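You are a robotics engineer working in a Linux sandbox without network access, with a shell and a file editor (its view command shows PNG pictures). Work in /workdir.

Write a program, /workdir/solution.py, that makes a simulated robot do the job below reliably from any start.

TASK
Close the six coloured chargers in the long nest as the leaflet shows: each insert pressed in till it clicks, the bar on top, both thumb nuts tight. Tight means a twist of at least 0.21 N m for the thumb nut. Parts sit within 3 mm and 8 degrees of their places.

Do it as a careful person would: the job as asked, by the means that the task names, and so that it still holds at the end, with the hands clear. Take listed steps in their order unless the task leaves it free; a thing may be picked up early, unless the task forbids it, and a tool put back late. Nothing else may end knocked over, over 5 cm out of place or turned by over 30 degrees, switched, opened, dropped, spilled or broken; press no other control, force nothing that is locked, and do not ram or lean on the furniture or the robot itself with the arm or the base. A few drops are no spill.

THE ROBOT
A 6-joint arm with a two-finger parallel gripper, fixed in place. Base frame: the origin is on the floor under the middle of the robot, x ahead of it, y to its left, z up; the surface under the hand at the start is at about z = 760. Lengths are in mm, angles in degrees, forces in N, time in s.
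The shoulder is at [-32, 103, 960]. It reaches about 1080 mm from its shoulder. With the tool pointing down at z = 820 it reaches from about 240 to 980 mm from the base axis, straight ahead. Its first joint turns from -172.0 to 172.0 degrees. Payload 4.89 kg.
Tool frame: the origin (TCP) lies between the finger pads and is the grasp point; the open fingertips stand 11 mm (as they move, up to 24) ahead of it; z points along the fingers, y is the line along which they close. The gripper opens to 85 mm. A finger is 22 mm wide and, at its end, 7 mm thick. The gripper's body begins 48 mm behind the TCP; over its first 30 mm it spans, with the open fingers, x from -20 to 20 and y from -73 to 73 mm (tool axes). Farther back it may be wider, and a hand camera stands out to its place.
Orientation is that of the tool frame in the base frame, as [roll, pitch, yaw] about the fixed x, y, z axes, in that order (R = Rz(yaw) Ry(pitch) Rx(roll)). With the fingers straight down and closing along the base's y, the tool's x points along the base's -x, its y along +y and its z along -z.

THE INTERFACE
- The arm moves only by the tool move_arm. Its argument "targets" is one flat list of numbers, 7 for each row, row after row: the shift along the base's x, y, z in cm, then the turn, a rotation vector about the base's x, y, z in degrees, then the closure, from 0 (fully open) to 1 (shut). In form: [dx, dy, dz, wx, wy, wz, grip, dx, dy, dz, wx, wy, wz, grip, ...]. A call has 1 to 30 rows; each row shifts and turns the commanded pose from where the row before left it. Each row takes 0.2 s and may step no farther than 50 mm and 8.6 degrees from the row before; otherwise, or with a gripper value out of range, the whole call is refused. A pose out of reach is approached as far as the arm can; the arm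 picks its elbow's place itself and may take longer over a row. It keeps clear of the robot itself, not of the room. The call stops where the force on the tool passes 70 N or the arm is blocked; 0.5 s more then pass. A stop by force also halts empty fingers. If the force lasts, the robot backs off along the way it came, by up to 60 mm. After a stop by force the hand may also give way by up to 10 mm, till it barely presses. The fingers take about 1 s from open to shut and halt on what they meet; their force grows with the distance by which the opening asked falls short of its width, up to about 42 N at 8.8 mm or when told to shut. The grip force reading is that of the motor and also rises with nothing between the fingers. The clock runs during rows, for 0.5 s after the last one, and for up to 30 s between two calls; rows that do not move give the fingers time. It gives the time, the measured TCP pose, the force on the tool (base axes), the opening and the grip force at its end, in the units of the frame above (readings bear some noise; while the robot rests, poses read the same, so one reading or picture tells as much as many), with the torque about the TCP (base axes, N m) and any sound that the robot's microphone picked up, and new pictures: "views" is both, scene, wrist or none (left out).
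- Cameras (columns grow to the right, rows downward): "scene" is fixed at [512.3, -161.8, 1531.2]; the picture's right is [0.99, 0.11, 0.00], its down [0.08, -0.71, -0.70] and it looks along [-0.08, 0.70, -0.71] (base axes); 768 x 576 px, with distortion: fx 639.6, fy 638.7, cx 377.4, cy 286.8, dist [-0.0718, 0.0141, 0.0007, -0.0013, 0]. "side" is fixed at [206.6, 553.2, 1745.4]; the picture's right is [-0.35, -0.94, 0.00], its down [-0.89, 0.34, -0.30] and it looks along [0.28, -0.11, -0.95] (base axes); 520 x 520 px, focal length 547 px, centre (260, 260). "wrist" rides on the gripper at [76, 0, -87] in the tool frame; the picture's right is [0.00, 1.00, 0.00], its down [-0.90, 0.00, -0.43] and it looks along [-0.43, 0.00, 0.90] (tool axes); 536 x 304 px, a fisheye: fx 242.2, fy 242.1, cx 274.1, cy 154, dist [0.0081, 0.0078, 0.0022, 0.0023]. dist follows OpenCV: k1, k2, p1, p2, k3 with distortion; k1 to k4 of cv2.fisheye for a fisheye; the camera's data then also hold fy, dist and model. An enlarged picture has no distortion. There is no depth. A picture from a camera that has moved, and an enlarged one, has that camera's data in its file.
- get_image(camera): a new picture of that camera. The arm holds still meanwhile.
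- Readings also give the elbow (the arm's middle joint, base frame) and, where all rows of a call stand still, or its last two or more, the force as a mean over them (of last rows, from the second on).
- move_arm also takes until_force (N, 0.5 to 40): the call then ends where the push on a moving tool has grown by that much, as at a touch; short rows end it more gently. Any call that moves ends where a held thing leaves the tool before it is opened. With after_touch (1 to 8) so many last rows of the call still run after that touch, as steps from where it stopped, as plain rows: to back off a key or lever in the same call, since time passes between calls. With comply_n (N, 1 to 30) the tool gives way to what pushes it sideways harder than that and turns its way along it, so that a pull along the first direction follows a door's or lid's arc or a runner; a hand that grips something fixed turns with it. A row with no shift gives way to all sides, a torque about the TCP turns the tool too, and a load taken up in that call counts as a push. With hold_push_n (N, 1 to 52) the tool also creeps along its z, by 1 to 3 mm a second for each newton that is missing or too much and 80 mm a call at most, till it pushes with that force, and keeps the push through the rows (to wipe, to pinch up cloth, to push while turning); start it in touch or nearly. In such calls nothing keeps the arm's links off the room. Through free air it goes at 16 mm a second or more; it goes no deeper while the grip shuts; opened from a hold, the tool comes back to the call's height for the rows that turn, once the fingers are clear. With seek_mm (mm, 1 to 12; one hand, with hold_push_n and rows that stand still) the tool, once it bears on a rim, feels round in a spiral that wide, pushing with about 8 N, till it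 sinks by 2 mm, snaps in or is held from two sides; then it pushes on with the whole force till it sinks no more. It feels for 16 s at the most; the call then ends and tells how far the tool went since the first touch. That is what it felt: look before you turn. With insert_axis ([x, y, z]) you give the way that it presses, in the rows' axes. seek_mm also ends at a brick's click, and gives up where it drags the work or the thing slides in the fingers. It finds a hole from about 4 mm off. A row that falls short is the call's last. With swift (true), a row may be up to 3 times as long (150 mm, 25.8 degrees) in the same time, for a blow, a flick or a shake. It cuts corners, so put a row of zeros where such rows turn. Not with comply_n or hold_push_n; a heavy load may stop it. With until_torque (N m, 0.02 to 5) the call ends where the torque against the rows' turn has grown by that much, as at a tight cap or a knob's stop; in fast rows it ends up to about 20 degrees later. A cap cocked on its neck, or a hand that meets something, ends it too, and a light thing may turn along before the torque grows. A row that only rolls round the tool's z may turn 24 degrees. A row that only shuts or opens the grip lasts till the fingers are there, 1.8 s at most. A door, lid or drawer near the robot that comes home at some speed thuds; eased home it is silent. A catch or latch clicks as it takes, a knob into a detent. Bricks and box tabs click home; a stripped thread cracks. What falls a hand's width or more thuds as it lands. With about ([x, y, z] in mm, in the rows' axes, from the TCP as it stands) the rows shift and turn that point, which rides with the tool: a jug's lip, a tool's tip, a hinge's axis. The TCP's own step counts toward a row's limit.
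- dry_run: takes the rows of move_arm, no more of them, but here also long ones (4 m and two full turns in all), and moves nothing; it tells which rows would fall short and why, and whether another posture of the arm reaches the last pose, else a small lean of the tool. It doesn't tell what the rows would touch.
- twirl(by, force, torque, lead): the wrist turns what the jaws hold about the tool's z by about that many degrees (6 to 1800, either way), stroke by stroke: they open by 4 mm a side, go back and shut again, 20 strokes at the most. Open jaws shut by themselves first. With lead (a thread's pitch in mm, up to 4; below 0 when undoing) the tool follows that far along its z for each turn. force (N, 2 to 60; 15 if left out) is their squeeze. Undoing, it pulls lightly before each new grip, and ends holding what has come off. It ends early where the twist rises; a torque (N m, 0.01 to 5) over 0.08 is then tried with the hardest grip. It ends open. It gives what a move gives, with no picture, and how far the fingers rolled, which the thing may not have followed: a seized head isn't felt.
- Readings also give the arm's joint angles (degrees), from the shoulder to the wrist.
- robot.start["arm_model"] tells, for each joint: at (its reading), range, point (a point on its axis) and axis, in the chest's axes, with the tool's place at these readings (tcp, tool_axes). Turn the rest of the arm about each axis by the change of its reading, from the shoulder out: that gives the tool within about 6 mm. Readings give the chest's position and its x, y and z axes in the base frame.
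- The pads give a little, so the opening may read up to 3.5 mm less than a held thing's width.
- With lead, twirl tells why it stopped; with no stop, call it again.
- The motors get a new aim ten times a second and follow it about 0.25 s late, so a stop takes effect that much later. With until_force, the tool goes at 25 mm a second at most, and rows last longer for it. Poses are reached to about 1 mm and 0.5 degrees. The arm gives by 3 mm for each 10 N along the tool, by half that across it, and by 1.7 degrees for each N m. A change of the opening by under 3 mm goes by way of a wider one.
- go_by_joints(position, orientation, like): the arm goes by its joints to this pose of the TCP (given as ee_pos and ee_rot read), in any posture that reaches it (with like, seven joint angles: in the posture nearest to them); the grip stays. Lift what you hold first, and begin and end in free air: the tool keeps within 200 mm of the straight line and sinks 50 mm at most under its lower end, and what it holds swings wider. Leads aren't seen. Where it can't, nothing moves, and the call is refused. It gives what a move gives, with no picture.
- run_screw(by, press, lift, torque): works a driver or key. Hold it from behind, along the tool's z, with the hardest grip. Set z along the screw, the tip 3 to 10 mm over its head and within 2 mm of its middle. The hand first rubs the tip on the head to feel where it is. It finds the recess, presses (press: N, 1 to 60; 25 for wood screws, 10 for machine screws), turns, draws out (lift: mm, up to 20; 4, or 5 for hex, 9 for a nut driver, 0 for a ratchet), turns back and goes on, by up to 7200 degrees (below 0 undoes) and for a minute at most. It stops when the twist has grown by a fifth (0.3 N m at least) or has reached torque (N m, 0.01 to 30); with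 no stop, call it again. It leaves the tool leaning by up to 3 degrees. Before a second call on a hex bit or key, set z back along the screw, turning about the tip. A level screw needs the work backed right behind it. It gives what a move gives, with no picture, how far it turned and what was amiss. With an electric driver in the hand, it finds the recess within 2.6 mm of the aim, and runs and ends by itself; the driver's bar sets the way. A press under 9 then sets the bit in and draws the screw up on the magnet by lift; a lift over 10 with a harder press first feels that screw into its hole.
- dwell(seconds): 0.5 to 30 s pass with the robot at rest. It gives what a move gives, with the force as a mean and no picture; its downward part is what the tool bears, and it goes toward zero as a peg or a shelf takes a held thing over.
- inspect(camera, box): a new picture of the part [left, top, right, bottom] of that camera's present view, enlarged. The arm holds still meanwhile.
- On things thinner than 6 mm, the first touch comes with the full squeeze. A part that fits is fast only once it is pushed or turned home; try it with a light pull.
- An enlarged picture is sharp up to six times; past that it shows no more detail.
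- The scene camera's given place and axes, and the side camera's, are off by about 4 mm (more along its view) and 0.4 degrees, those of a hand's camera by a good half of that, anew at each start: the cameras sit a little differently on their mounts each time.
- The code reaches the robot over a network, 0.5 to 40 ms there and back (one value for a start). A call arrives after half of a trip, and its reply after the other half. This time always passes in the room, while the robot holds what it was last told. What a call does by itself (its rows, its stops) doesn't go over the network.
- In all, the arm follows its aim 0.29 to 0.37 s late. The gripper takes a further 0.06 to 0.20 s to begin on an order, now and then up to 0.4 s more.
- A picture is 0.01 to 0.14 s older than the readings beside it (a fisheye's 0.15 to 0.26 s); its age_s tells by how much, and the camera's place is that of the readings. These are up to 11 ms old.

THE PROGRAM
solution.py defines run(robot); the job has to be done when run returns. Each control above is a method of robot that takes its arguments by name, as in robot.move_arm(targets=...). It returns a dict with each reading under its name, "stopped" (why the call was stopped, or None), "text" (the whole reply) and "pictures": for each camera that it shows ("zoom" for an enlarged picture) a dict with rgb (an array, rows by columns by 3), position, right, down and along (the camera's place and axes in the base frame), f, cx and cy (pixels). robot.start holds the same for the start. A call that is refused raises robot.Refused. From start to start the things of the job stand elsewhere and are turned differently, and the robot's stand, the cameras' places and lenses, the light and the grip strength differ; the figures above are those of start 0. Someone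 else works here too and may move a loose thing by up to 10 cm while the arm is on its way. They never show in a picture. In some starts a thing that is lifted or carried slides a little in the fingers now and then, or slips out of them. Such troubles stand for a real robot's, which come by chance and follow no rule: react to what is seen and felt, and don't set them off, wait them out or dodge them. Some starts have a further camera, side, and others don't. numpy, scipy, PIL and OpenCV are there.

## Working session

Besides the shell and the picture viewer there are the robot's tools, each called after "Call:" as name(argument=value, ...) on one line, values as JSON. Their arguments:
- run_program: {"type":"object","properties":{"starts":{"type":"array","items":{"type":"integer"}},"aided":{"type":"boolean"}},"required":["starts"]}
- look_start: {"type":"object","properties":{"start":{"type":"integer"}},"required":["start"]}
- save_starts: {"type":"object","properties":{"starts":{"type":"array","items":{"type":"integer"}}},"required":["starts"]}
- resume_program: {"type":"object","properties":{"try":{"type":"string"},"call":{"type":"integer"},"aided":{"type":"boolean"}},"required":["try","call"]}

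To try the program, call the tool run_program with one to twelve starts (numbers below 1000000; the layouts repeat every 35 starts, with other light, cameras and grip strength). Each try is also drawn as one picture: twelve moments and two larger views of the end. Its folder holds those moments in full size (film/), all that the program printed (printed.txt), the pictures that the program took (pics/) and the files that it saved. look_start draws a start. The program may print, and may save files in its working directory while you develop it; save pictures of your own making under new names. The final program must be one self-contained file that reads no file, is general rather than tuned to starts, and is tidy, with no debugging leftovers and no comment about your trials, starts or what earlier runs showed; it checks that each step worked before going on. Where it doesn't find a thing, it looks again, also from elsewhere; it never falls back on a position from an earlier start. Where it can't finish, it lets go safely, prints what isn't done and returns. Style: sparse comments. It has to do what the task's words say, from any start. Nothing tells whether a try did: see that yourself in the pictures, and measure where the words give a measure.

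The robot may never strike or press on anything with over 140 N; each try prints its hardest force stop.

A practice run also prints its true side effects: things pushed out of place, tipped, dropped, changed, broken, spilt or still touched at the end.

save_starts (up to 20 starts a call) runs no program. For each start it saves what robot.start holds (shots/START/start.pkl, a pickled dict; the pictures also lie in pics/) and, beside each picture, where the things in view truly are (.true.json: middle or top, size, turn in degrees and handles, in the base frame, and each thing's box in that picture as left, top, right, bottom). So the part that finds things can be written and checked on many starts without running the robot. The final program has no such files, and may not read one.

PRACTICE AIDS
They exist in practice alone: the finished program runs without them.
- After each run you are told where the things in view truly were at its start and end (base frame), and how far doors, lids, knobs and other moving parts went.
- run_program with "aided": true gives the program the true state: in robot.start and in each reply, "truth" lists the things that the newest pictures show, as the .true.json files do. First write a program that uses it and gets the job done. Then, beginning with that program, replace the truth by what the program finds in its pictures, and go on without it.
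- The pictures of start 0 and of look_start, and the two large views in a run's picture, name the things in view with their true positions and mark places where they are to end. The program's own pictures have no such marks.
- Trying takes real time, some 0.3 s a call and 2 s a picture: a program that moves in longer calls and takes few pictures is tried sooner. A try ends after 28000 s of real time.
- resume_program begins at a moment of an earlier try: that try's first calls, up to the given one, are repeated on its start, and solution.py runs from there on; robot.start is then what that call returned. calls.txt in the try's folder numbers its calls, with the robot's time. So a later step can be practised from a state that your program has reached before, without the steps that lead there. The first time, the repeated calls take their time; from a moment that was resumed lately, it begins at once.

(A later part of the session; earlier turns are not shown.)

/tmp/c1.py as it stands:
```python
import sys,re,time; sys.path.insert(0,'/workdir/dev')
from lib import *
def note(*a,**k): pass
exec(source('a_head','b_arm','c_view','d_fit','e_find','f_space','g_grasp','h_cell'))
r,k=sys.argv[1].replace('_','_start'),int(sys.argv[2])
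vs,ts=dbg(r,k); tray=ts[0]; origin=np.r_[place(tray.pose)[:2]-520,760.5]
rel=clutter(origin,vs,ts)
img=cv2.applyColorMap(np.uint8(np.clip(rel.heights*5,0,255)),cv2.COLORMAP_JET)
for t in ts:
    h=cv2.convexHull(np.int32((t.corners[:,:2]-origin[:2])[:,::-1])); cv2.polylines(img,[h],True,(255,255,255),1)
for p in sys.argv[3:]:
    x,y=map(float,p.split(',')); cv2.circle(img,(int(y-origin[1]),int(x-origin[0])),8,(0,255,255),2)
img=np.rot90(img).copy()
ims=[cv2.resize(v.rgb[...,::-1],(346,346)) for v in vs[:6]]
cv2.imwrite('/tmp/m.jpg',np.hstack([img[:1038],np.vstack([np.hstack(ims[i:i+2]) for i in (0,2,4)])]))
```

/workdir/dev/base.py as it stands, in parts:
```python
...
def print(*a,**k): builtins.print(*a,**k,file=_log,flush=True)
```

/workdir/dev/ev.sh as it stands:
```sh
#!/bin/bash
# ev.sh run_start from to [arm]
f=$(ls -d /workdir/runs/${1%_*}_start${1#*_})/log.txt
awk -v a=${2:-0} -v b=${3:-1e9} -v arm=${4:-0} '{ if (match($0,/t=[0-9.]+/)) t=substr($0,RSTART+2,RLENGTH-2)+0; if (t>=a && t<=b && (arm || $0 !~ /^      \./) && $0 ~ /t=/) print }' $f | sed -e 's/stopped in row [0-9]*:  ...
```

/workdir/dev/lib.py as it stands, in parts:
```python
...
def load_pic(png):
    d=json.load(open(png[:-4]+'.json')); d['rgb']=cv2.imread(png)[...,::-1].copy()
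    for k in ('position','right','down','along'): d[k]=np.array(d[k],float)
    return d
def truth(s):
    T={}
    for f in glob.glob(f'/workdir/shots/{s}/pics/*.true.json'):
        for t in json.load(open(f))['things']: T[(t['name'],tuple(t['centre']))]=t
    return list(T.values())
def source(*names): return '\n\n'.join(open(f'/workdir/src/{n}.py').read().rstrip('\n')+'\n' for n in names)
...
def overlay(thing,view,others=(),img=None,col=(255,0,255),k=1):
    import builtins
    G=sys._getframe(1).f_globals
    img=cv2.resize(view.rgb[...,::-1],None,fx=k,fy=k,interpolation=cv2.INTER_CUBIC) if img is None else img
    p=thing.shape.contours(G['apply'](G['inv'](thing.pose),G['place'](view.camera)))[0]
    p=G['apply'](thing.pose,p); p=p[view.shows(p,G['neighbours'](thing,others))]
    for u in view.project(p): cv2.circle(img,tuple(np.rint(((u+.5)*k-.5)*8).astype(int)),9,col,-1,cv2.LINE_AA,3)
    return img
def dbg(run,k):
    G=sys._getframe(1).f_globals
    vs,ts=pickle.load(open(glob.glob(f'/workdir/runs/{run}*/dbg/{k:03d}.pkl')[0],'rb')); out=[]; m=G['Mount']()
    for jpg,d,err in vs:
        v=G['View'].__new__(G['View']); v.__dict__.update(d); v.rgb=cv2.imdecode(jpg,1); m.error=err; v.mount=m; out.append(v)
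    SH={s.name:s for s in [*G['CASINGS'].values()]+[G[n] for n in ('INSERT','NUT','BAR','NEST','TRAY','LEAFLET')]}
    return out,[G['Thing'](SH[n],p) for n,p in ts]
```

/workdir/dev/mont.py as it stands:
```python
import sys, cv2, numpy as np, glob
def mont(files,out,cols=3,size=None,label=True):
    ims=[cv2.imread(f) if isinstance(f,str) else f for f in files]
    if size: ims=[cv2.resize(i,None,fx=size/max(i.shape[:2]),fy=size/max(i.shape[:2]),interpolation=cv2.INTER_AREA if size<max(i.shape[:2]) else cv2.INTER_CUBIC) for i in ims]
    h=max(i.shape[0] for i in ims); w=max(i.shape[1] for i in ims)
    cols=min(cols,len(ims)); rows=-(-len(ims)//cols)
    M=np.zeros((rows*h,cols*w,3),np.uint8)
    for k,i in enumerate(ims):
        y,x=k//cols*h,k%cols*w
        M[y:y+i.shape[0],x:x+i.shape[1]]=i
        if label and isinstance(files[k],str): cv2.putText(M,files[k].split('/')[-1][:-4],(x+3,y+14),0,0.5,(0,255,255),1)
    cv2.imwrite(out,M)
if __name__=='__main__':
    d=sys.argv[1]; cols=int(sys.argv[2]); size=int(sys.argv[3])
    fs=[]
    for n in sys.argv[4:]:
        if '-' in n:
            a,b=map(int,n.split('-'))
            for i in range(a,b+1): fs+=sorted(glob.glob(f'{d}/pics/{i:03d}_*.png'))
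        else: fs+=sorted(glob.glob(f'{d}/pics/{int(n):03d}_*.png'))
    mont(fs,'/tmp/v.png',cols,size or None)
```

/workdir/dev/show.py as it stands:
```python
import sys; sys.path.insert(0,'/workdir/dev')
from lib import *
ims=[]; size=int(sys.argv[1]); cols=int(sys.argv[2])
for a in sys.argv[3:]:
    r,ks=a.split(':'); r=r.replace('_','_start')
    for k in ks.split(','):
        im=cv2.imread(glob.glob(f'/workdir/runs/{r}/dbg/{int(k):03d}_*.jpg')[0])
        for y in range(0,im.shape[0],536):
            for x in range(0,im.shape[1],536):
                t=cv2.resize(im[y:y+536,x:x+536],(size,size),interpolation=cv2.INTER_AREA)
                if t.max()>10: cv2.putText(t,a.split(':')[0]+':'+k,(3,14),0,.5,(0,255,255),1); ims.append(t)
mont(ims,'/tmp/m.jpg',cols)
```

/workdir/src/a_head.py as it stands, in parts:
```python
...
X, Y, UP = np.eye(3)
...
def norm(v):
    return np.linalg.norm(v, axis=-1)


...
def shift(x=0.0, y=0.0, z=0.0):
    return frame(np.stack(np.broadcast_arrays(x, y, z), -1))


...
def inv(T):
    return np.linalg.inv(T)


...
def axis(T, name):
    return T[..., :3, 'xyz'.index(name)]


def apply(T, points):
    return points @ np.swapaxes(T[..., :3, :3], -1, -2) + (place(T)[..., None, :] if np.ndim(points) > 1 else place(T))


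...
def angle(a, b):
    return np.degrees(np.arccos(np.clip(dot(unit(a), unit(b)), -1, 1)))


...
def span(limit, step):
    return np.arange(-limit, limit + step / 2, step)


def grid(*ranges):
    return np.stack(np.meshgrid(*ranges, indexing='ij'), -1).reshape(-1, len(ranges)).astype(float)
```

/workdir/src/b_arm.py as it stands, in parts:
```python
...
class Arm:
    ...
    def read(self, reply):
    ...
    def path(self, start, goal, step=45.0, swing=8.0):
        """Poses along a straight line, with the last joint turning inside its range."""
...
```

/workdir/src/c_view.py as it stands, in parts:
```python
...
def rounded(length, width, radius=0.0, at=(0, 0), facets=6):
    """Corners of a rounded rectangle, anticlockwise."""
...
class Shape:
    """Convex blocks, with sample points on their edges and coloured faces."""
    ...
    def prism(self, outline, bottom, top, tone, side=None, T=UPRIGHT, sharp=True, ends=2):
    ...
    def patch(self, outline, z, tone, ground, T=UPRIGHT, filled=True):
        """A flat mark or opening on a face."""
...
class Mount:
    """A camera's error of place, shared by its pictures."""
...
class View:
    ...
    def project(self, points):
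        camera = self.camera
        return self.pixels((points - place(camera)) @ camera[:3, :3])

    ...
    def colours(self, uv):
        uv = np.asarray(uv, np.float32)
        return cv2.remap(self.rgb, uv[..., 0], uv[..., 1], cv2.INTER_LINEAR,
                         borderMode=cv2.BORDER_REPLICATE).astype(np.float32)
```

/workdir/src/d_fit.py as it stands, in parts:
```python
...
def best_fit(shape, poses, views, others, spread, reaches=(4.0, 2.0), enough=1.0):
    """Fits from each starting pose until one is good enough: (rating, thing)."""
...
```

View /tmp/m.jpg

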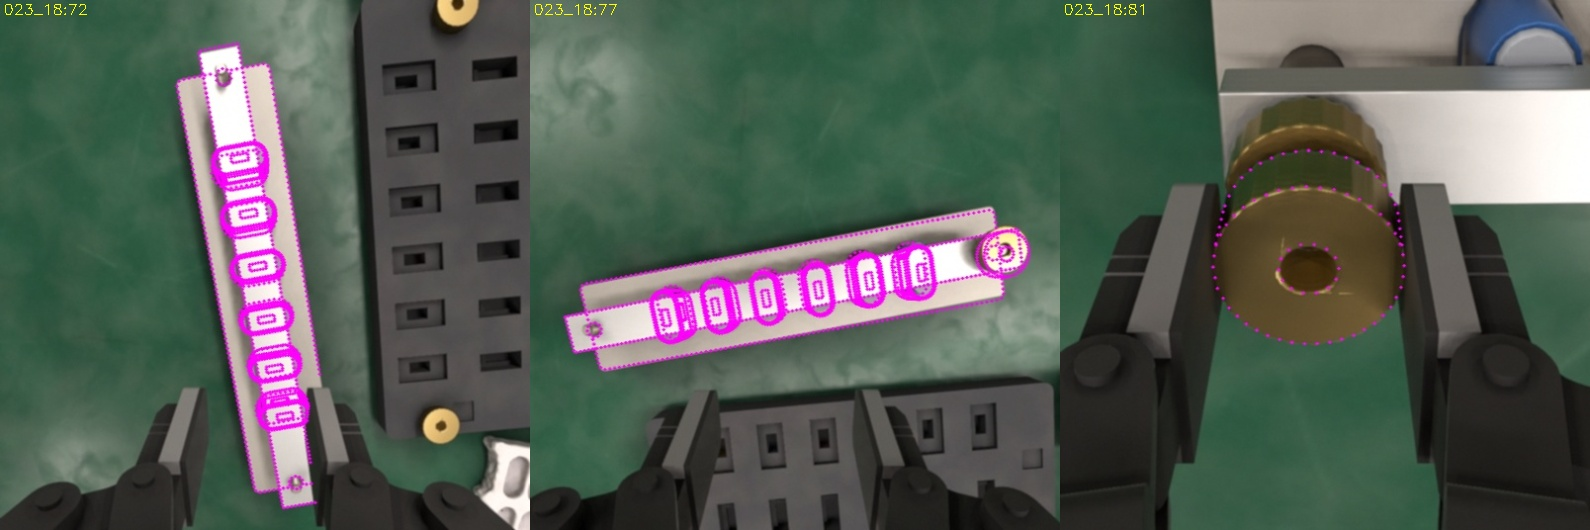

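```bash
cd /workdir && for r in 022_0 022_5 022_7 022_18 023_1 023_2 023_4 023_6 023_7 023_12; do echo -n "$r: "; W=90 dev/ev.sh $r | awk '/direct thumb/{p=1; printf " | "} p&&/lowered/{printf "%s ",$6} p&&/seek/{printf "%s ", ($3=="None"?"None":"ok")} p&&/twirl/{printf "t%.1f ",$3}'; echo; done
cat > /tmp/mv.py <<'E'
import sys,re; sys.path.insert(0,'/workdir/dev')
from lib import *
for f in sorted(glob.glob('/workdir/runs/02[0-9]_start*/log.txt')):
    s=int(re.search(r'start(\d+)',f)[1]); 
    try: T=np.array([t['centre'] for t in truth(s)])
    except Exception: continue
    if not len(T): continue
    out=[]
    for m in re.finditer(r't=(\d+) .*\] (study|nest) ([a-z ]*)([\d.]*) ?\[(.*?)\].*truth ([a-z ]+) \[(.*?)\]',open(f).read()):
        if m[2]=='study' and float(m[4])<0.45: continue
        p=np.array(m[5].split(),float)-np.array(m[7].split(),float)
        d=np.linalg.norm((T-p)[:,:2],axis=1).min()
        if d>3: out.append((m[1],m[6],p.round().tolist(),round(float(d))))
    print(f[14:26],out)
E
python3 /tmp/mv.py
```

```text
022_0:  | 11.27 ok t5.8 t3.8 t3.5  | 6.84 ok t3.8 t1.4 t1.1 t0.1 t-0.5 
022_5:  | 10.96 ok t6.2 t4.5 t4.7  | 8.19 ok t6.1 t3.5 t2.6 t0.0 t-0.3 
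022_7:  | 11.72 ok t4.8 t2.7 t2.3  | 6.79 ok t4.5 t3.8 t4.0 t-0.5 t0.2 
022_18:  | 10.71 ok t5.7 t2.8 t2.9 
023_1:  | 7.08 ok t3.8 t2.0 t1.9  | 6.95 ok t4.1 t1.8 t1.4 t-0.7 t0.1 
023_2:  | 6.75 ok t4.3 t1.8 t1.6  | 7.62 ok t4.8 t1.6 t1.4 t0.3 t0.3 
023_4:  | 6.96 ok t5.4 t2.3 t2.8  | 9.27 None 10.96 ok t4.6 t1.1 t0.2 t0.7 t-0.8 t-0.1 t0.0 
023_6:  | 6.68 ok t5.7 t3.6 t3.9  | 8.43 ok t6.2 t4.4 t3.5 t0.3 t-0.4 
023_7:  | 6.54 ok t5.0 t2.4 t1.9  | 6.93 ok t3.6 t1.4 t1.3 t0.3 t-0.7 
023_12:  | 6.74 ok t5.2 t3.6 t3.3  | 7.0 ok t6.7 t3.9 t4.3 t-0.2 
020_start0/l [('476', 'power insert', [499.0, 284.0, 767.0], 113), ('552', 'power insert', [556.0, 297.0, 767.0], 60), ('916', 'thumb nut', [440.0, 375.0, 768.0], 149)]
020_start1/l [('748', 'power insert', [291.0, 542.0, 767.0], 179), ('784', 'power insert', [292.0, 543.0, 767.0], 177), ('1208', 'power insert', [434.0, 422.0, 821.0], 60)]
020_start3/l [('605', 'power insert', [584.0, 311.0, 767.0], 115), ('871', 'clamp bar', [627.0, 637.0, 794.0], 40), ('955', 'clamp bar', [538.0, 592.0, 802.0], 33)]
020_start5/l [('721', 'power insert', [303.0, 609.0, 767.0], 137), ('800', 'power insert', [304.0, 610.0, 767.0], 136), ('944', 'power insert', [304.0, 610.0, 767.0], 136)]
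021_start0/l []
022_start0/l []
022_start15/ []
022_start18/ [('398', 'clamp bar', [727.0, 618.0, 815.0], 25)]
022_start5/l []
022_start7/l []
023_start1/l [('600', 'power insert', [291.0, 543.0, 767.0], 178)]
023_start12/ [('407', 'power insert', [666.0, 225.0, 767.0], 77), ('493', 'power insert', [750.0, 225.0, 767.0], 98), ('582', 'power insert', [623.0, 224.0, 767.0], 88), ('630', 'power insert', [656.0, 337.0, 767.0], 6), ('659', 'power insert', [665.0, 254.0, 767.0], 48)]
023_start15/ [('570', 'blue casing', [525.0, 821.0, 770.0], 3), ('575', 'blue casing', [525.0, 821.0, 770.0], 3), ('649', 'blue casing', [525.0, 821.0, 770.0], 3), ('655', 'blue casing', [525.0, 821.0, 770.0], 3), ('728', 'blue casing', [525.0, 821.0, 770.0], 3), ('734', 'blue casing', [525.0, 821.0, 770.0], 3), ('808', 'blue casing', [525.0, 821.0, 770.0], 3), ('814', 'blue casing', [525.0, 821.0, 770.0], 3)]
023_start18/ [('492', 'power insert', [455.0, 593.0, 767.0], 155), ('521', 'power insert', [455.0, 593.0, 767.0], 155), ('548', 'power insert', [456.0, 594.0, 767.0], 154), ('614', 'power insert', [442.0, 612.0, 767.0], 171), ('699', 'power insert', [449.0, 586.0, 767.0], 161), ('863', 'clamp bar', [759.0, 587.0, 794.0], 24), ('1291', 'thumb nut', [455.0, 592.0, 768.0], 155), ('1464', 'thumb nut', [454.0, 593.0, 768.0], 156), ('1615', 'thumb nut', [455.0, 593.0, 768.0], 155), ('1778', 'thumb nut', [456.0, 592.0, 768.0], 154), ('2014', 'thumb nut', [455.0, 593.0, 768.0], 155), ('2234', 'thumb nut', [455.0, 592.0, 768.0], 155)]
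023_start2/l [('477', 'power insert', [404.0, 359.0, 767.0], 150), ('564', 'power insert', [354.0, 494.0, 767.0], 80), ('659', 'power insert', [369.0, 535.0, 767.0], 69)]
023_start4/l [('570', 'power insert', [304.0, 641.0, 767.0], 216), ('960', 'power insert', [350.0, 722.0, 767.0], 166), ('991', 'power insert', [312.0, 662.0, 767.0], 207)]
023_start6/l [('666', 'power insert', [454.0, 450.0, 809.0], 76), ('725', 'power insert', [438.0, 532.0, 767.0], 129), ('822', 'power insert', [438.0, 532.0, 767.0], 129)]
023_start7/l []
```

```bash
cd /workdir && W=150 dev/ev.sh 023_15 240 500 | cut -c1-130; python3 /tmp/c1.py 023_15 3 528,820; cp /tmp/m.jpg /tmp/m1.jpg; python3 dev/show.py 400 4 023_15:$(grep -o "\[0[0-9]*\] \(study blue\|last look\)" runs/023_start15/log.txt | tail -n +8 | cut -c2-4 | head -1)
```

```text
t=243 lowered (0, 0) 3 -0.67 [0.35 0.2 ]
t=248 [023] confirm 0.94 [('re
t=257 [024] study blue casing 0.45 [512.51 828.03 767.65] 89.47 | truth blue casing [-15.49 8.03 -2.35] yaw -117.0 tilt 90
t=264 [025] study blue casing 0.54 [528.64 819.63 770.88] 92.77 | truth blue casing [ 0.64 -0.37 0.88] yaw -117.0 tilt 90
t=264 TROUBLE no blue casing was found that can be taken
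t=284 [026] survey [('insert', 0.93, ([115., 1., 2.])), ('thumb nut', 0.88, ([158., 3., 7.])), ('insert', 0.86, ([23., 0., 1.])), 
t=313 [027] study blue casing 0.46 [512.32 828.1 767.73] 89.51 | truth blue casing [-15.68 8.1 -2.27] yaw -117.0 tilt 90
t=319 [028] study blue casing 0.52 [529.17 819.11 770.87] 94.96 | truth blue casing [ 1.17 -0.89 0.87] yaw -117.0 tilt 90
t=319 TROUBLE no blue casing was found that can be taken
t=358 [029] survey [('insert', 0.93, ([115., 1., 2.])), ('thumb nut', 0.86, ([-156., -33., 5.])), ('insert', 0.82, ([23., 0., 1.])
t=394 [030] study blue casing 0.52 [530.33 818.52 769.15] 89.44 | truth blue casing [ 2.33 -1.48 -0.85] yaw -117.0 tilt 90
t=402 [031] study blue casing 0.55 [511.24 828.52 769.27] 88.85 | truth blue casing [-16.76 8.52 -0.73] yaw -117.0 tilt 90
t=402 TROUBLE no blue casing was found that can be taken
t=441 [032] survey [('insert', 0.92, ([115., 0., 1.])), ('thumb nut', 0.87, ([-156., -33., 5.])), ('insert', 0.84, ([23., -0., 1.]
t=478 [033] study blue casing 0.39 [530.09 819. 769.03] 89.1 | truth blue casing [ 2.09 -1. -0.97] yaw -117.0 tilt 90
t=484 [034] study blue casing 0.46 [512.38 828.1 766.8 ] 89.57 | truth blue casing [-15.62 8.1 -3.2 ] yaw -117.0 tilt 90
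t=484 park 2 48.94 0.0 69.0 [368.18 657.3 769.97]
t=492 [035] last look 0.23 [ 0.58 -0.33 1.61] | truth blue casing [-15.05 7.75 -1.71] yaw -117.0 tilt 90
t=495 TROUBLE the fingers met something above the blue casing
```

View /tmp/m1.jpg

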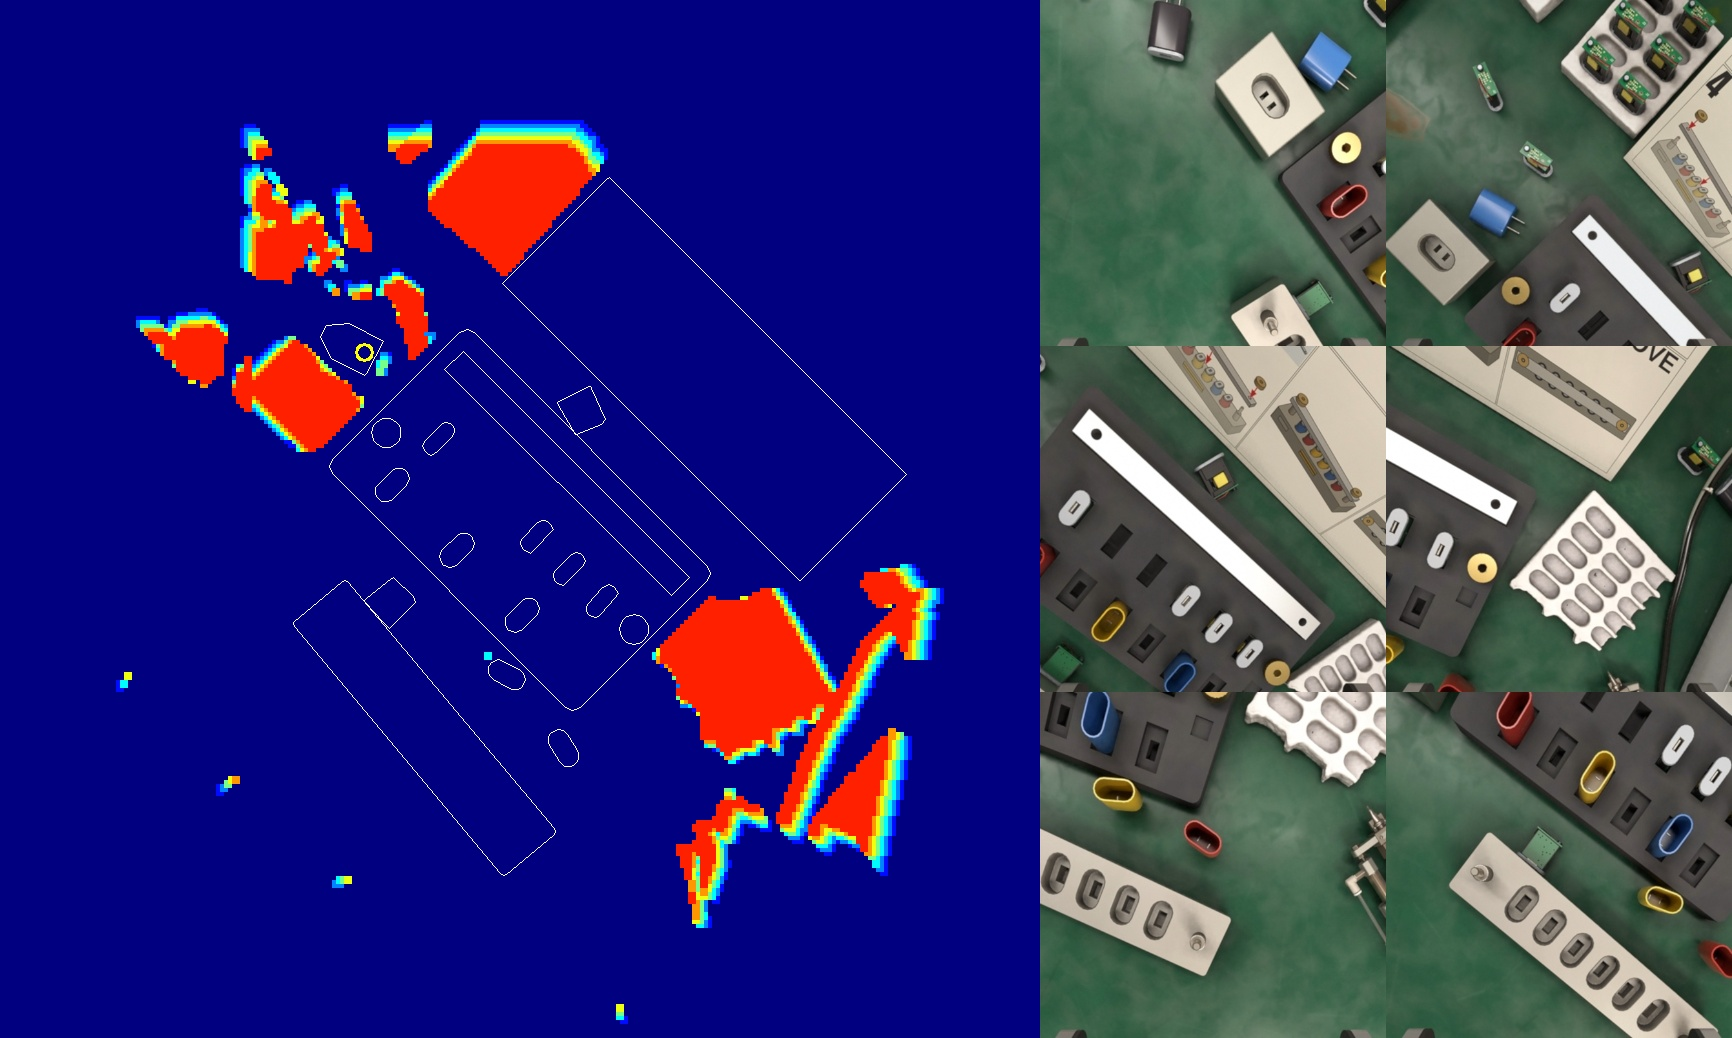

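```bash
cd /workdir && python3 dev/show.py 500 3 023_15:25,24,35,30; python3 - <<'E'
import sys; sys.path.insert(0,'/workdir/dev')
from lib import *
for s in range(20):
    T=truth(s)
    print(s,[(t['name'][:6],t['centre'][2],t['tilt']) for t in T if t['name']!='power insert' and t['tilt']>3],[(t['centre'][2],t['tilt']) for t in T if t['name']=='power insert' and t['tilt']>3])
print([t for t in truth(15) if t['tilt']>80][0])
E
```

```text
0 [] [(767.0, 87), (767.0, 87)]
1 [] [(767.0, 87)]
2 [] [(779.0, 8), (767.0, 87), (779.0, 19), (767.0, 87), (767.0, 87)]
3 [] [(767.0, 87), (779.0, 8), (779.0, 8)]
4 [] [(778.0, 26), (767.0, 87), (767.0, 87), (779.0, 8)]
5 [] [(767.0, 87), (779.0, 8), (767.0, 87)]
6 [] [(767.0, 87), (767.0, 87), (767.0, 87)]
7 [] []
8 [] [(767.0, 87), (767.0, 87), (767.0, 87), (779.0, 8)]
9 [] [(767.0, 87), (767.0, 87), (779.0, 8)]
10 [] [(767.0, 87), (767.0, 87)]
11 [] [(767.0, 87)]
12 [] [(767.0, 87), (773.0, 87), (779.0, 8), (767.0, 87), (767.0, 87)]
13 [] [(767.0, 87), (767.0, 87), (767.0, 87), (767.0, 87)]
14 [] [(767.0, 87), (767.0, 87), (779.0, 15)]
15 [('blue c', 770.0, 90)] [(767.0, 87), (767.0, 87)]
16 [] [(767.0, 87), (767.0, 87), (767.0, 87)]
17 [] [(779.0, 8), (767.0, 87)]
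18 [] [(767.0, 87), (779.0, 8), (767.0, 87)]
19 [] [(767.0, 87), (779.0, 8)]
{'name': 'blue casing', 'centre': [528.0, 820.0, 770.0], 'size': [37.0, 20.0, 57.0], 'yaw': -117.0, 'tilt': 90, 'foot_top_z': [760.0, 780.0], 'box': [423, 224, 452, 247]}
```

View /tmp/m.jpg

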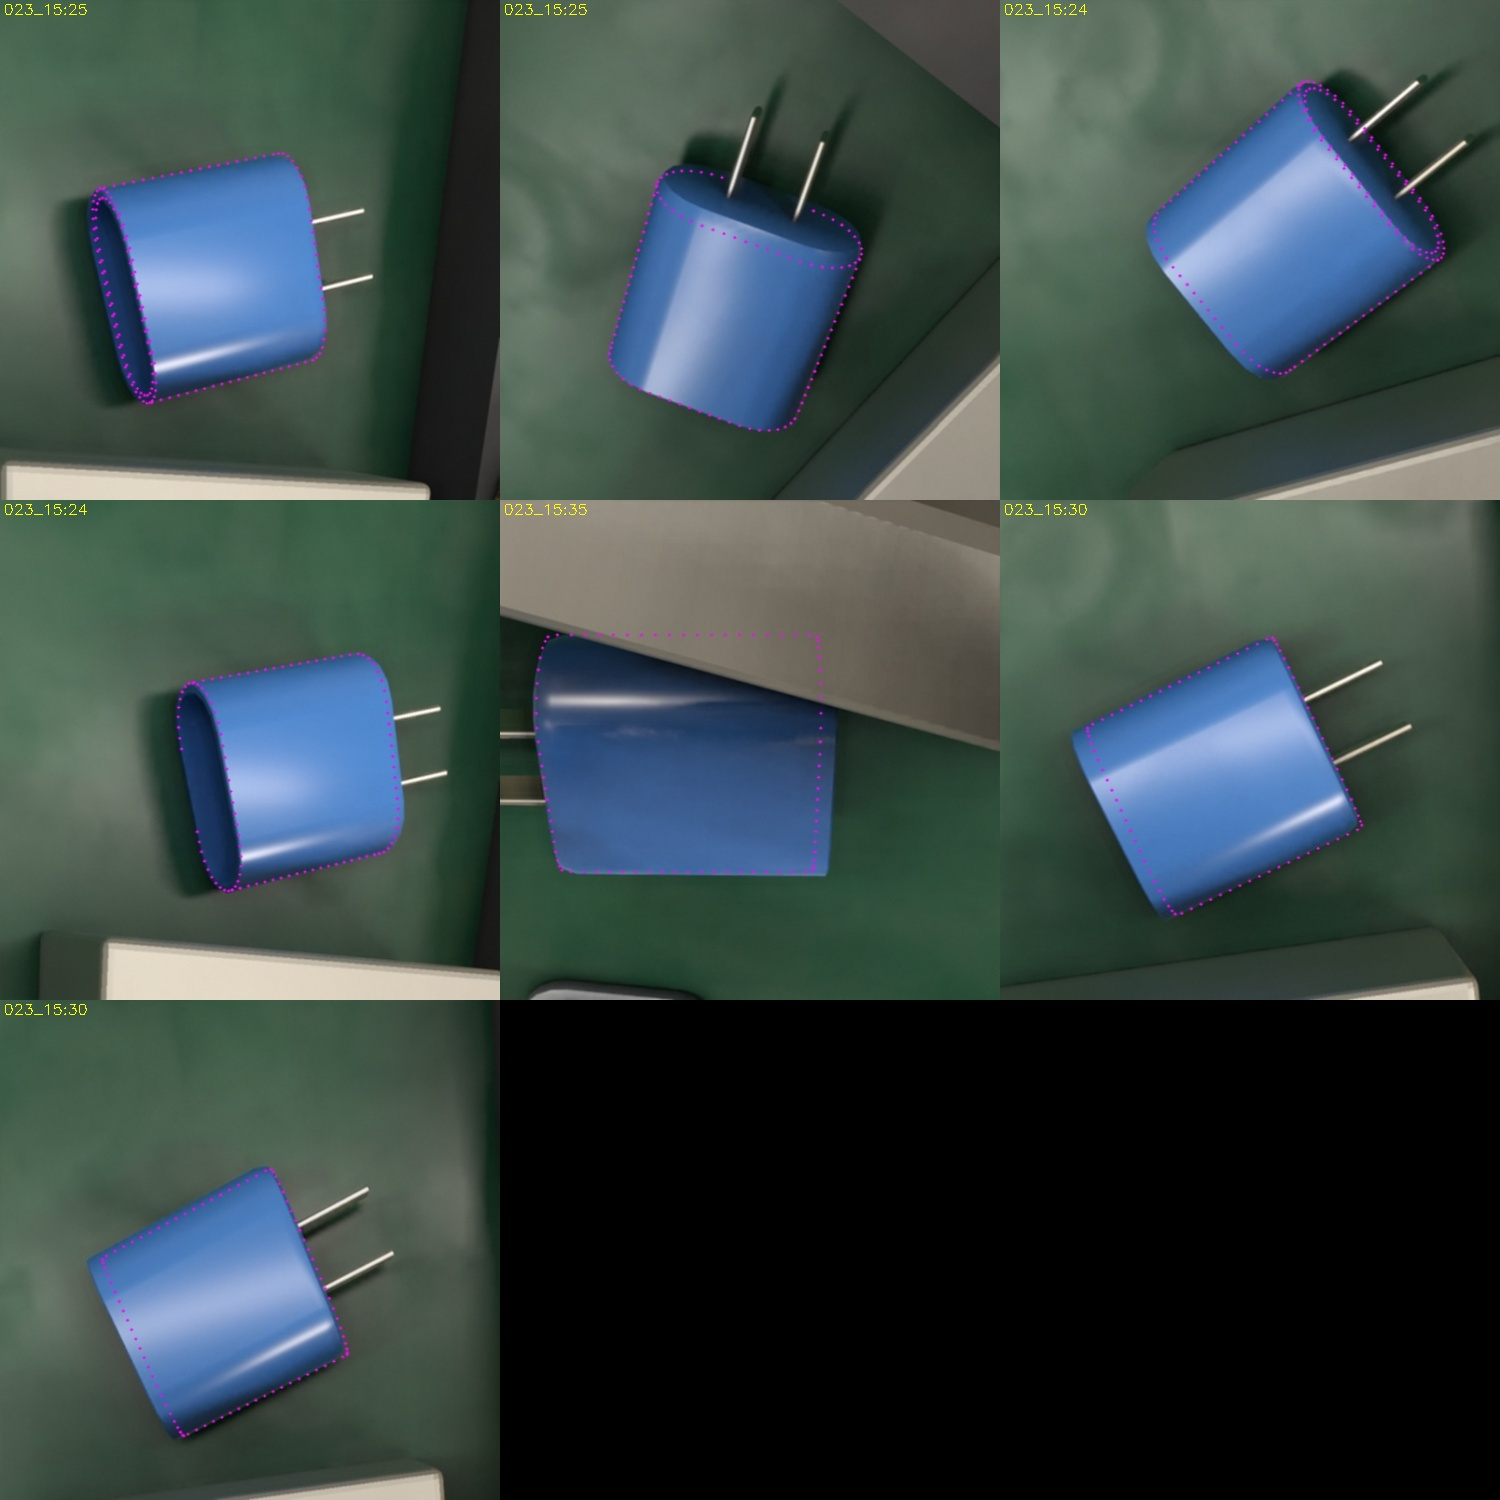

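```bash
cd /workdir && W=120 dev/ev.sh 023_18 440 550 | grep -v "last look\|lowered\|pressed\|hold\|gripped" | cut -c1-120; echo; W=120 dev/ev.sh 023_12 370 700 | grep -v "last look\|lowered\|pressed\|hold\|confirm" | cut -c1-120; python3 - <<'E'
import re,glob,numpy as np
E=[]
for f in glob.glob('/workdir/runs/023*/log.txt'):
    for l in open(f):
        m=re.search(r't=([\d.]+).* err \[(.*?)\] F \[(.*?)\] w ([\d.]+) (.*)',l)
        if m and not re.search('stopped|twist',m[5]): E.append((np.linalg.norm(np.array(m[2].split(),float)),f[14:26],m[1]))
e=np.array([x[0] for x in E]); print(len(e),np.percentile(e,[50,90,99])); print([(round(a,1),b,c) for a,b,c in sorted(E) if a>3.3 and b[-2:] not in('4/','6/')][::-1][:30])
E
```

```text
t=448 [043] confirm 0.94 [('ye
t=458 [044] study insert 0.59 [818.95 360.54 766.98] 87.65 | truth ins [ 0.95 -0.46 -0.02] yaw -99.0 tilt 87
t=458 park 2 26.71 0.0 35.1 [455.66 573.53 767.93]
t=492 [046] study insert 0.62 [455.82 592.69 766.77] 87.58 | truth ins [ 0.82 -0.31 -0.23] yaw 1.0 tilt 87
t=492 park 2 0.77 0.0 41.6 [455.66 573.53 768.21]
t=521 [048] study insert 0.63 [456.02 592.92 766.87] 87.66 | truth ins [ 1.02 -0.08 -0.13] yaw 2.0 tilt 87
t=521 park 2 0.7 0.0 41.6 [455.66 573.53 767.94]
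t=548 [050] study insert 0.65 [456.06 593.61 766.48] 87.53 | truth ins [ 0.06 -0.39 -0.52] yaw 1.0 tilt 87
t=548 direct insert 1 1 91.3 27.68 3.0 49.0

t=372 [036] study insert 0.58 [664.15 302. 767.08] 87.41 | truth ins [0.15 0. 0.08] yaw 167.0 tilt 87
t=372 park 2 19.78 0.0 41.6 [654.5 208.51 768.31]
t=386 gripped [ 0. 0.32 -0.22] 32.7
t=407 [038] study insert 0.68 [665.91 225.26 767.08] 87.62 | truth ins [-0.09 0.26 0.08] yaw -35.0 tilt 87
t=407 direct insert 1 1 46.79 32.62 0.0 49.0
t=419 gripped [0.38 0.84 0.77] 37.2
t=461 [042] study insert 0.64 [771.71 319.76 766.83] 87.52 | truth ins [-0.29 -0.24 -0.17] yaw 56.0 tilt 87
t=461 park 2 0.75 0.0 41.6 [738.6 208.93 768.06]
t=470 gripped [0.21 0.67 0.27] 32.9
t=493 [044] study insert 0.68 [750.03 224.58 766.85] 87.58 | truth ins [ 0.03 -0.42 -0.15] yaw -37.0 tilt 87
t=493 direct insert 2 1 47.27 57.58 0.0 49.0
t=502 gripped [ 0.42 -0.38 0.13] 37.3
t=546 [048] study insert 0.58 [568.41 682.39 767.04] 87.6 | truth ins [ 0.41 -0.61 0.04] yaw 116.0 tilt 87
t=546 park 3 20.74 0.0 51.0 [612.62 208.36 768.11]
t=559 gripped [ 0.48 0.73 -0.36] 39.5
t=582 [050] study insert 0.69 [623.02 224.08 766.82] 87.44 | truth ins [ 0.02 0.08 -0.18] yaw -32.0 tilt 87
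t=582 direct insert 4 1 47.23 42.44 0.0 49.0
t=593 gripped [-0.46 -0.24 -0.12] 37.3
t=630 [054] study insert 0.63 [656.14 337.05 767.08] 87.6 | truth ins [0.14 0.05 0.08] yaw -52.0 tilt 87
t=630 park 2 0.72 0.0 41.6 [655.15 236.36 768. ]
t=639 gripped [-0.39 0.33 0.27] 32.9
t=659 [056] study insert 0.68 [664.97 253.88 766.85] 87.48 | truth ins [-0.03 -0.12 -0.15] yaw -33.0 tilt 87
t=659 direct insert 3 1 52.24 47.48 0.0 49.0
t=671 gripped [-0.02 -0.04 -0.29] 37.2
2690 [ 0.91964642  2.2220441  13.08129636]
[(np.float64(15.7), '023_start4/l', '872.3'), (np.float64(15.5), '023_start4/l', '888.1'), (np.float64(15.5), '023_start4/l', '869.3'), (np.float64(15.3), '023_start4/l', '893.7'), (np.float64(15.3), '023_start4/l', '882.0'), (np.float64(15.2), '023_start4/l', '890.9'), (np.float64(15.1), '023_start6/l', '659.4'), (np.float64(15.1), '023_start6/l', '656.6'), (np.float64(15.0), '023_start4/l', '882.8'), (np.float64(14.8), '023_start4/l', '885.6'), (np.float64(14.8), '023_start6/l', '670.6'), (np.float64(14.6), '023_start6/l', '662.8'), (np.float64(14.6), '023_start6/l', '672.0'), (np.float64(14.6), '023_start4/l', '879.9'), (np.float64(14.5), '023_start4/l', '896.5'), (np.float64(14.4), '023_start6/l', '666.0'), (np.float64(14.2), '023_start4/l', '960.1'), (np.float64(14.2), '023_start4/l', '877.1'), (np.float64(14.1), '023_start4/l', '968.5'), (np.float64(14.1), '023_start4/l', '972.1'), (np.float64(14.0), '023_start4/l', '917.0'), (np.float64(14.0), '023_start6/l', '660.5'), (np.float64(14.0), '023_start4/l', '970.6'), (np.float64(13.8), '023_start4/l', '911.9'), (np.float64(13.4), '023_start4/l', '904.5'), (np.float64(13.3), '023_start4/l', '954.7'), (np.float64(13.2), '023_start4/l', '873.3'), (np.float64(13.1), '023_start4/l', '953.6'), (np.float64(13.1), '023_start4/l',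 '899.0'), (np.float64(12.7), '023_start4/l', '901.8')]
```

```bash
cd /workdir && cat > /tmp/b1.py <<'E'
import sys,re,time; sys.path.insert(0,'/workdir/dev')
from lib import *
def note(*a,**k): pass
exec(source('a_head','b_arm','c_view','d_fit','e_find','f_space','g_grasp','h_cell'))
ims=[]
for s in (1,2,4,6,7,12,15,18):
    _,ts=dbg(f'023_start{s}',3); tray=ts[0]
    v=View(load_pic(f'runs/023_start{s}/pics/000_scene.png'),Mount())
    g=grid(np.arange(300,-600,-2.5),span(600,2.5)); P=apply(tray.pose,np.c_[g[:,1],g[:,0],np.full(len(g),-28)])
    im=v.colours(v.project(P).reshape(360,-1,2))[...,::-1].astype(np.uint8).copy()
    for y in (-100,-200,-300,-400): cv2.line(im,(0,int((300-y)/2.5)),(480,int((300-y)/2.5)),(0,255,255),1)
    for x in (-300,0,300): cv2.line(im,(int((x+600)/2.5),0),(int((x+600)/2.5),360),(0,255,255),1)
    b=apply(inv(tray.pose),np.zeros(3)); cv2.putText(im,f'{s} base {b[0]:.0f} {b[1]:.0f}',(3,14),0,.5,(255,255,255),1)
    ims.append(im)
mont(ims,'/tmp/m.jpg',3)
E
python3 /tmp/b1.py
```

```text
(no output)
```

View /tmp/m.jpg

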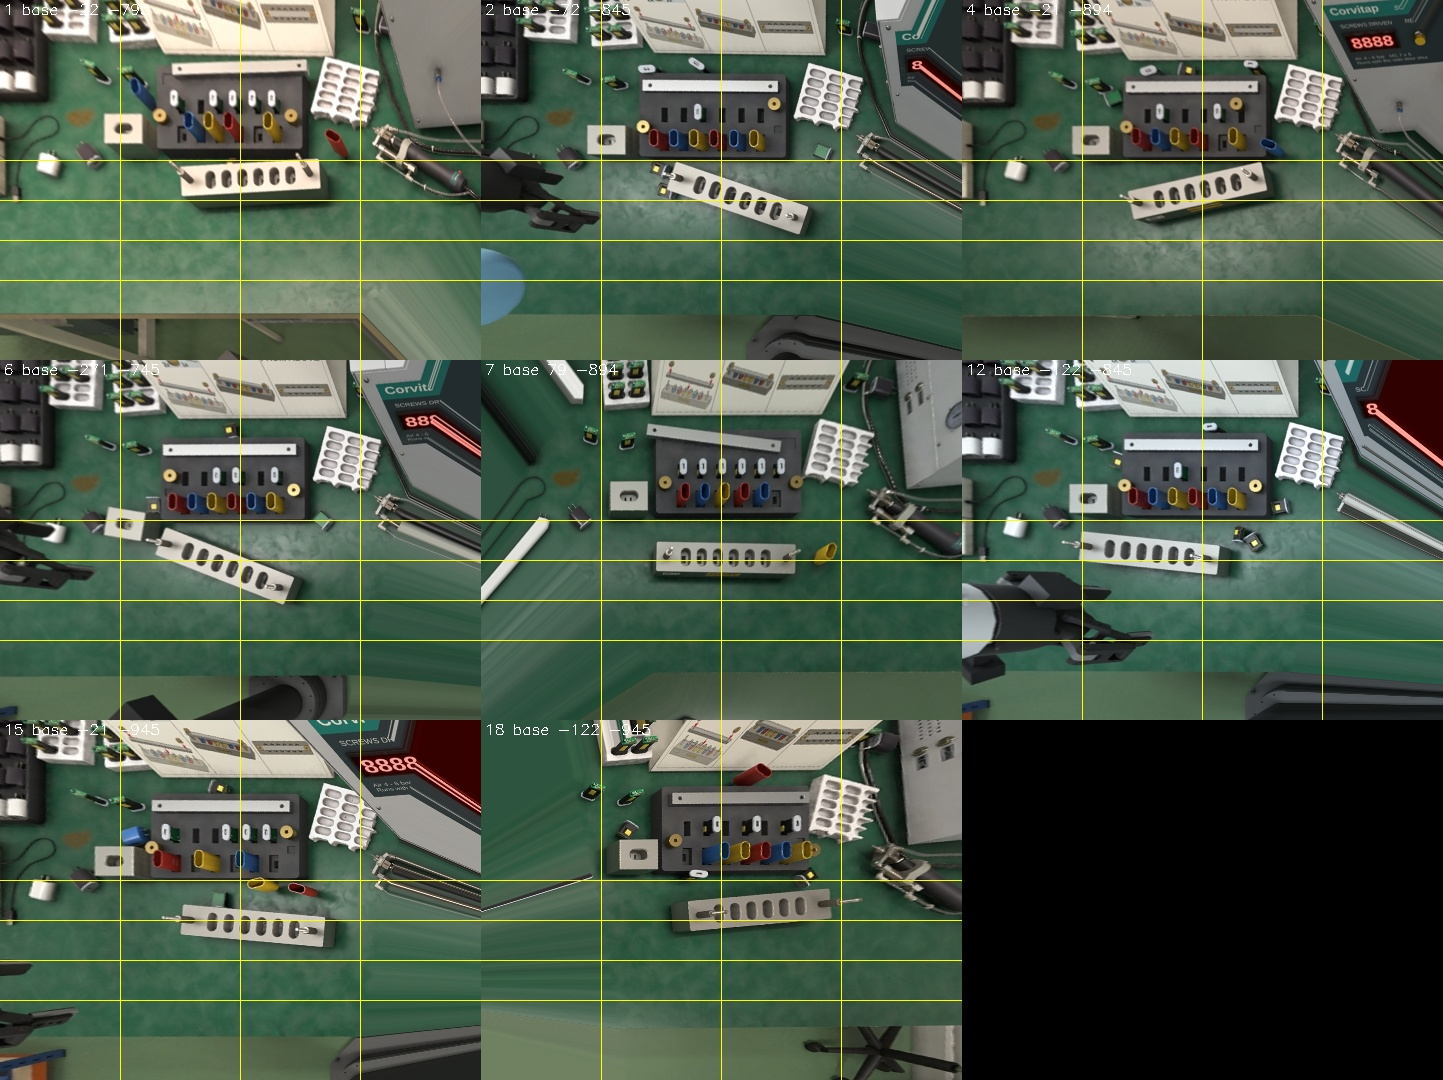

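```bash
cd /workdir && cat > /tmp/k1.py <<'E'
import sys,re,time; sys.path.insert(0,'/workdir/dev')
from lib import *
def note(*a,**k): pass
exec(source('a_head','b_arm','c_view','d_fit','e_find','f_space','g_grasp','h_cell'))
def make(L,W=39.3,D=20.4,end=57,pins=True):
    shape = Shape('blue casing').prism(rounded(W, D, D/2), -L, 0, 'blue')
    if pins:
        for x in (-6.35, 6.35): shape.prism(rounded(1.5, 6.3, at=(x, 0)), -end, -L, 'pale', ends=0)
    return shape.patch(rounded(36.3, 17.5, 8.75), 0, 'blue', 'blue')
V=[];
for k in (24,25,30,31): V+=dbg('023_start15',k)[0]
p=dbg('023_start15',25)[1][0].pose
for L in (38,39,40,40.5,41,42):
    for W in (38.3,39.3):
        sh=make(L,W); s,t=best_fit(sh,[p,p@shift(z=1.5)],V,(),(2,2,2,6,6,5),(5,2.5,1.3)); print(L,W,round(s,3),t.middle,angle(axis(t.pose,'z'),UP).round(1))
sh=make(40.5); s,t=best_fit(sh,[p],V,(),(2,2,2,6,6,5),(5,2.5,1.3))
mont([overlay(t,v) for v in V[:6]],'/tmp/m.jpg',3)
print(np.bincount(sh.spots[:,6].astype(int)))
E
python3 /tmp/k1.py
```

```text
38 38.3 0.433 [528.46 819.87 770.39] 91.5
38 39.3 0.495 [528.19 819.81 769.51] 90.2
39 38.3 0.469 [528.33 819.98 769.83] 90.4
39 39.3 0.534 [528.24 819.8  769.51] 89.9
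40 38.3 0.556 [528.1  820.13 769.02] 88.8
40 39.3 0.613 [527.98 819.94 768.84] 88.8
40.5 38.3 0.518 [528.15 820.14 769.35] 89.8
40.5 39.3 0.569 [528.03 819.91 769.02] 89.4
41 38.3 0.468 [528.19 820.02 770.07] 91.1
41 39.3 0.503 [528.14 819.82 769.75] 91.3
42 38.3 0.454 [527.03 820.38 771.96] 89.0
42 39.3 0.468 [528.15 819.85 769.31] 89.7
[ 32   0   0   0   0   0 335]
```

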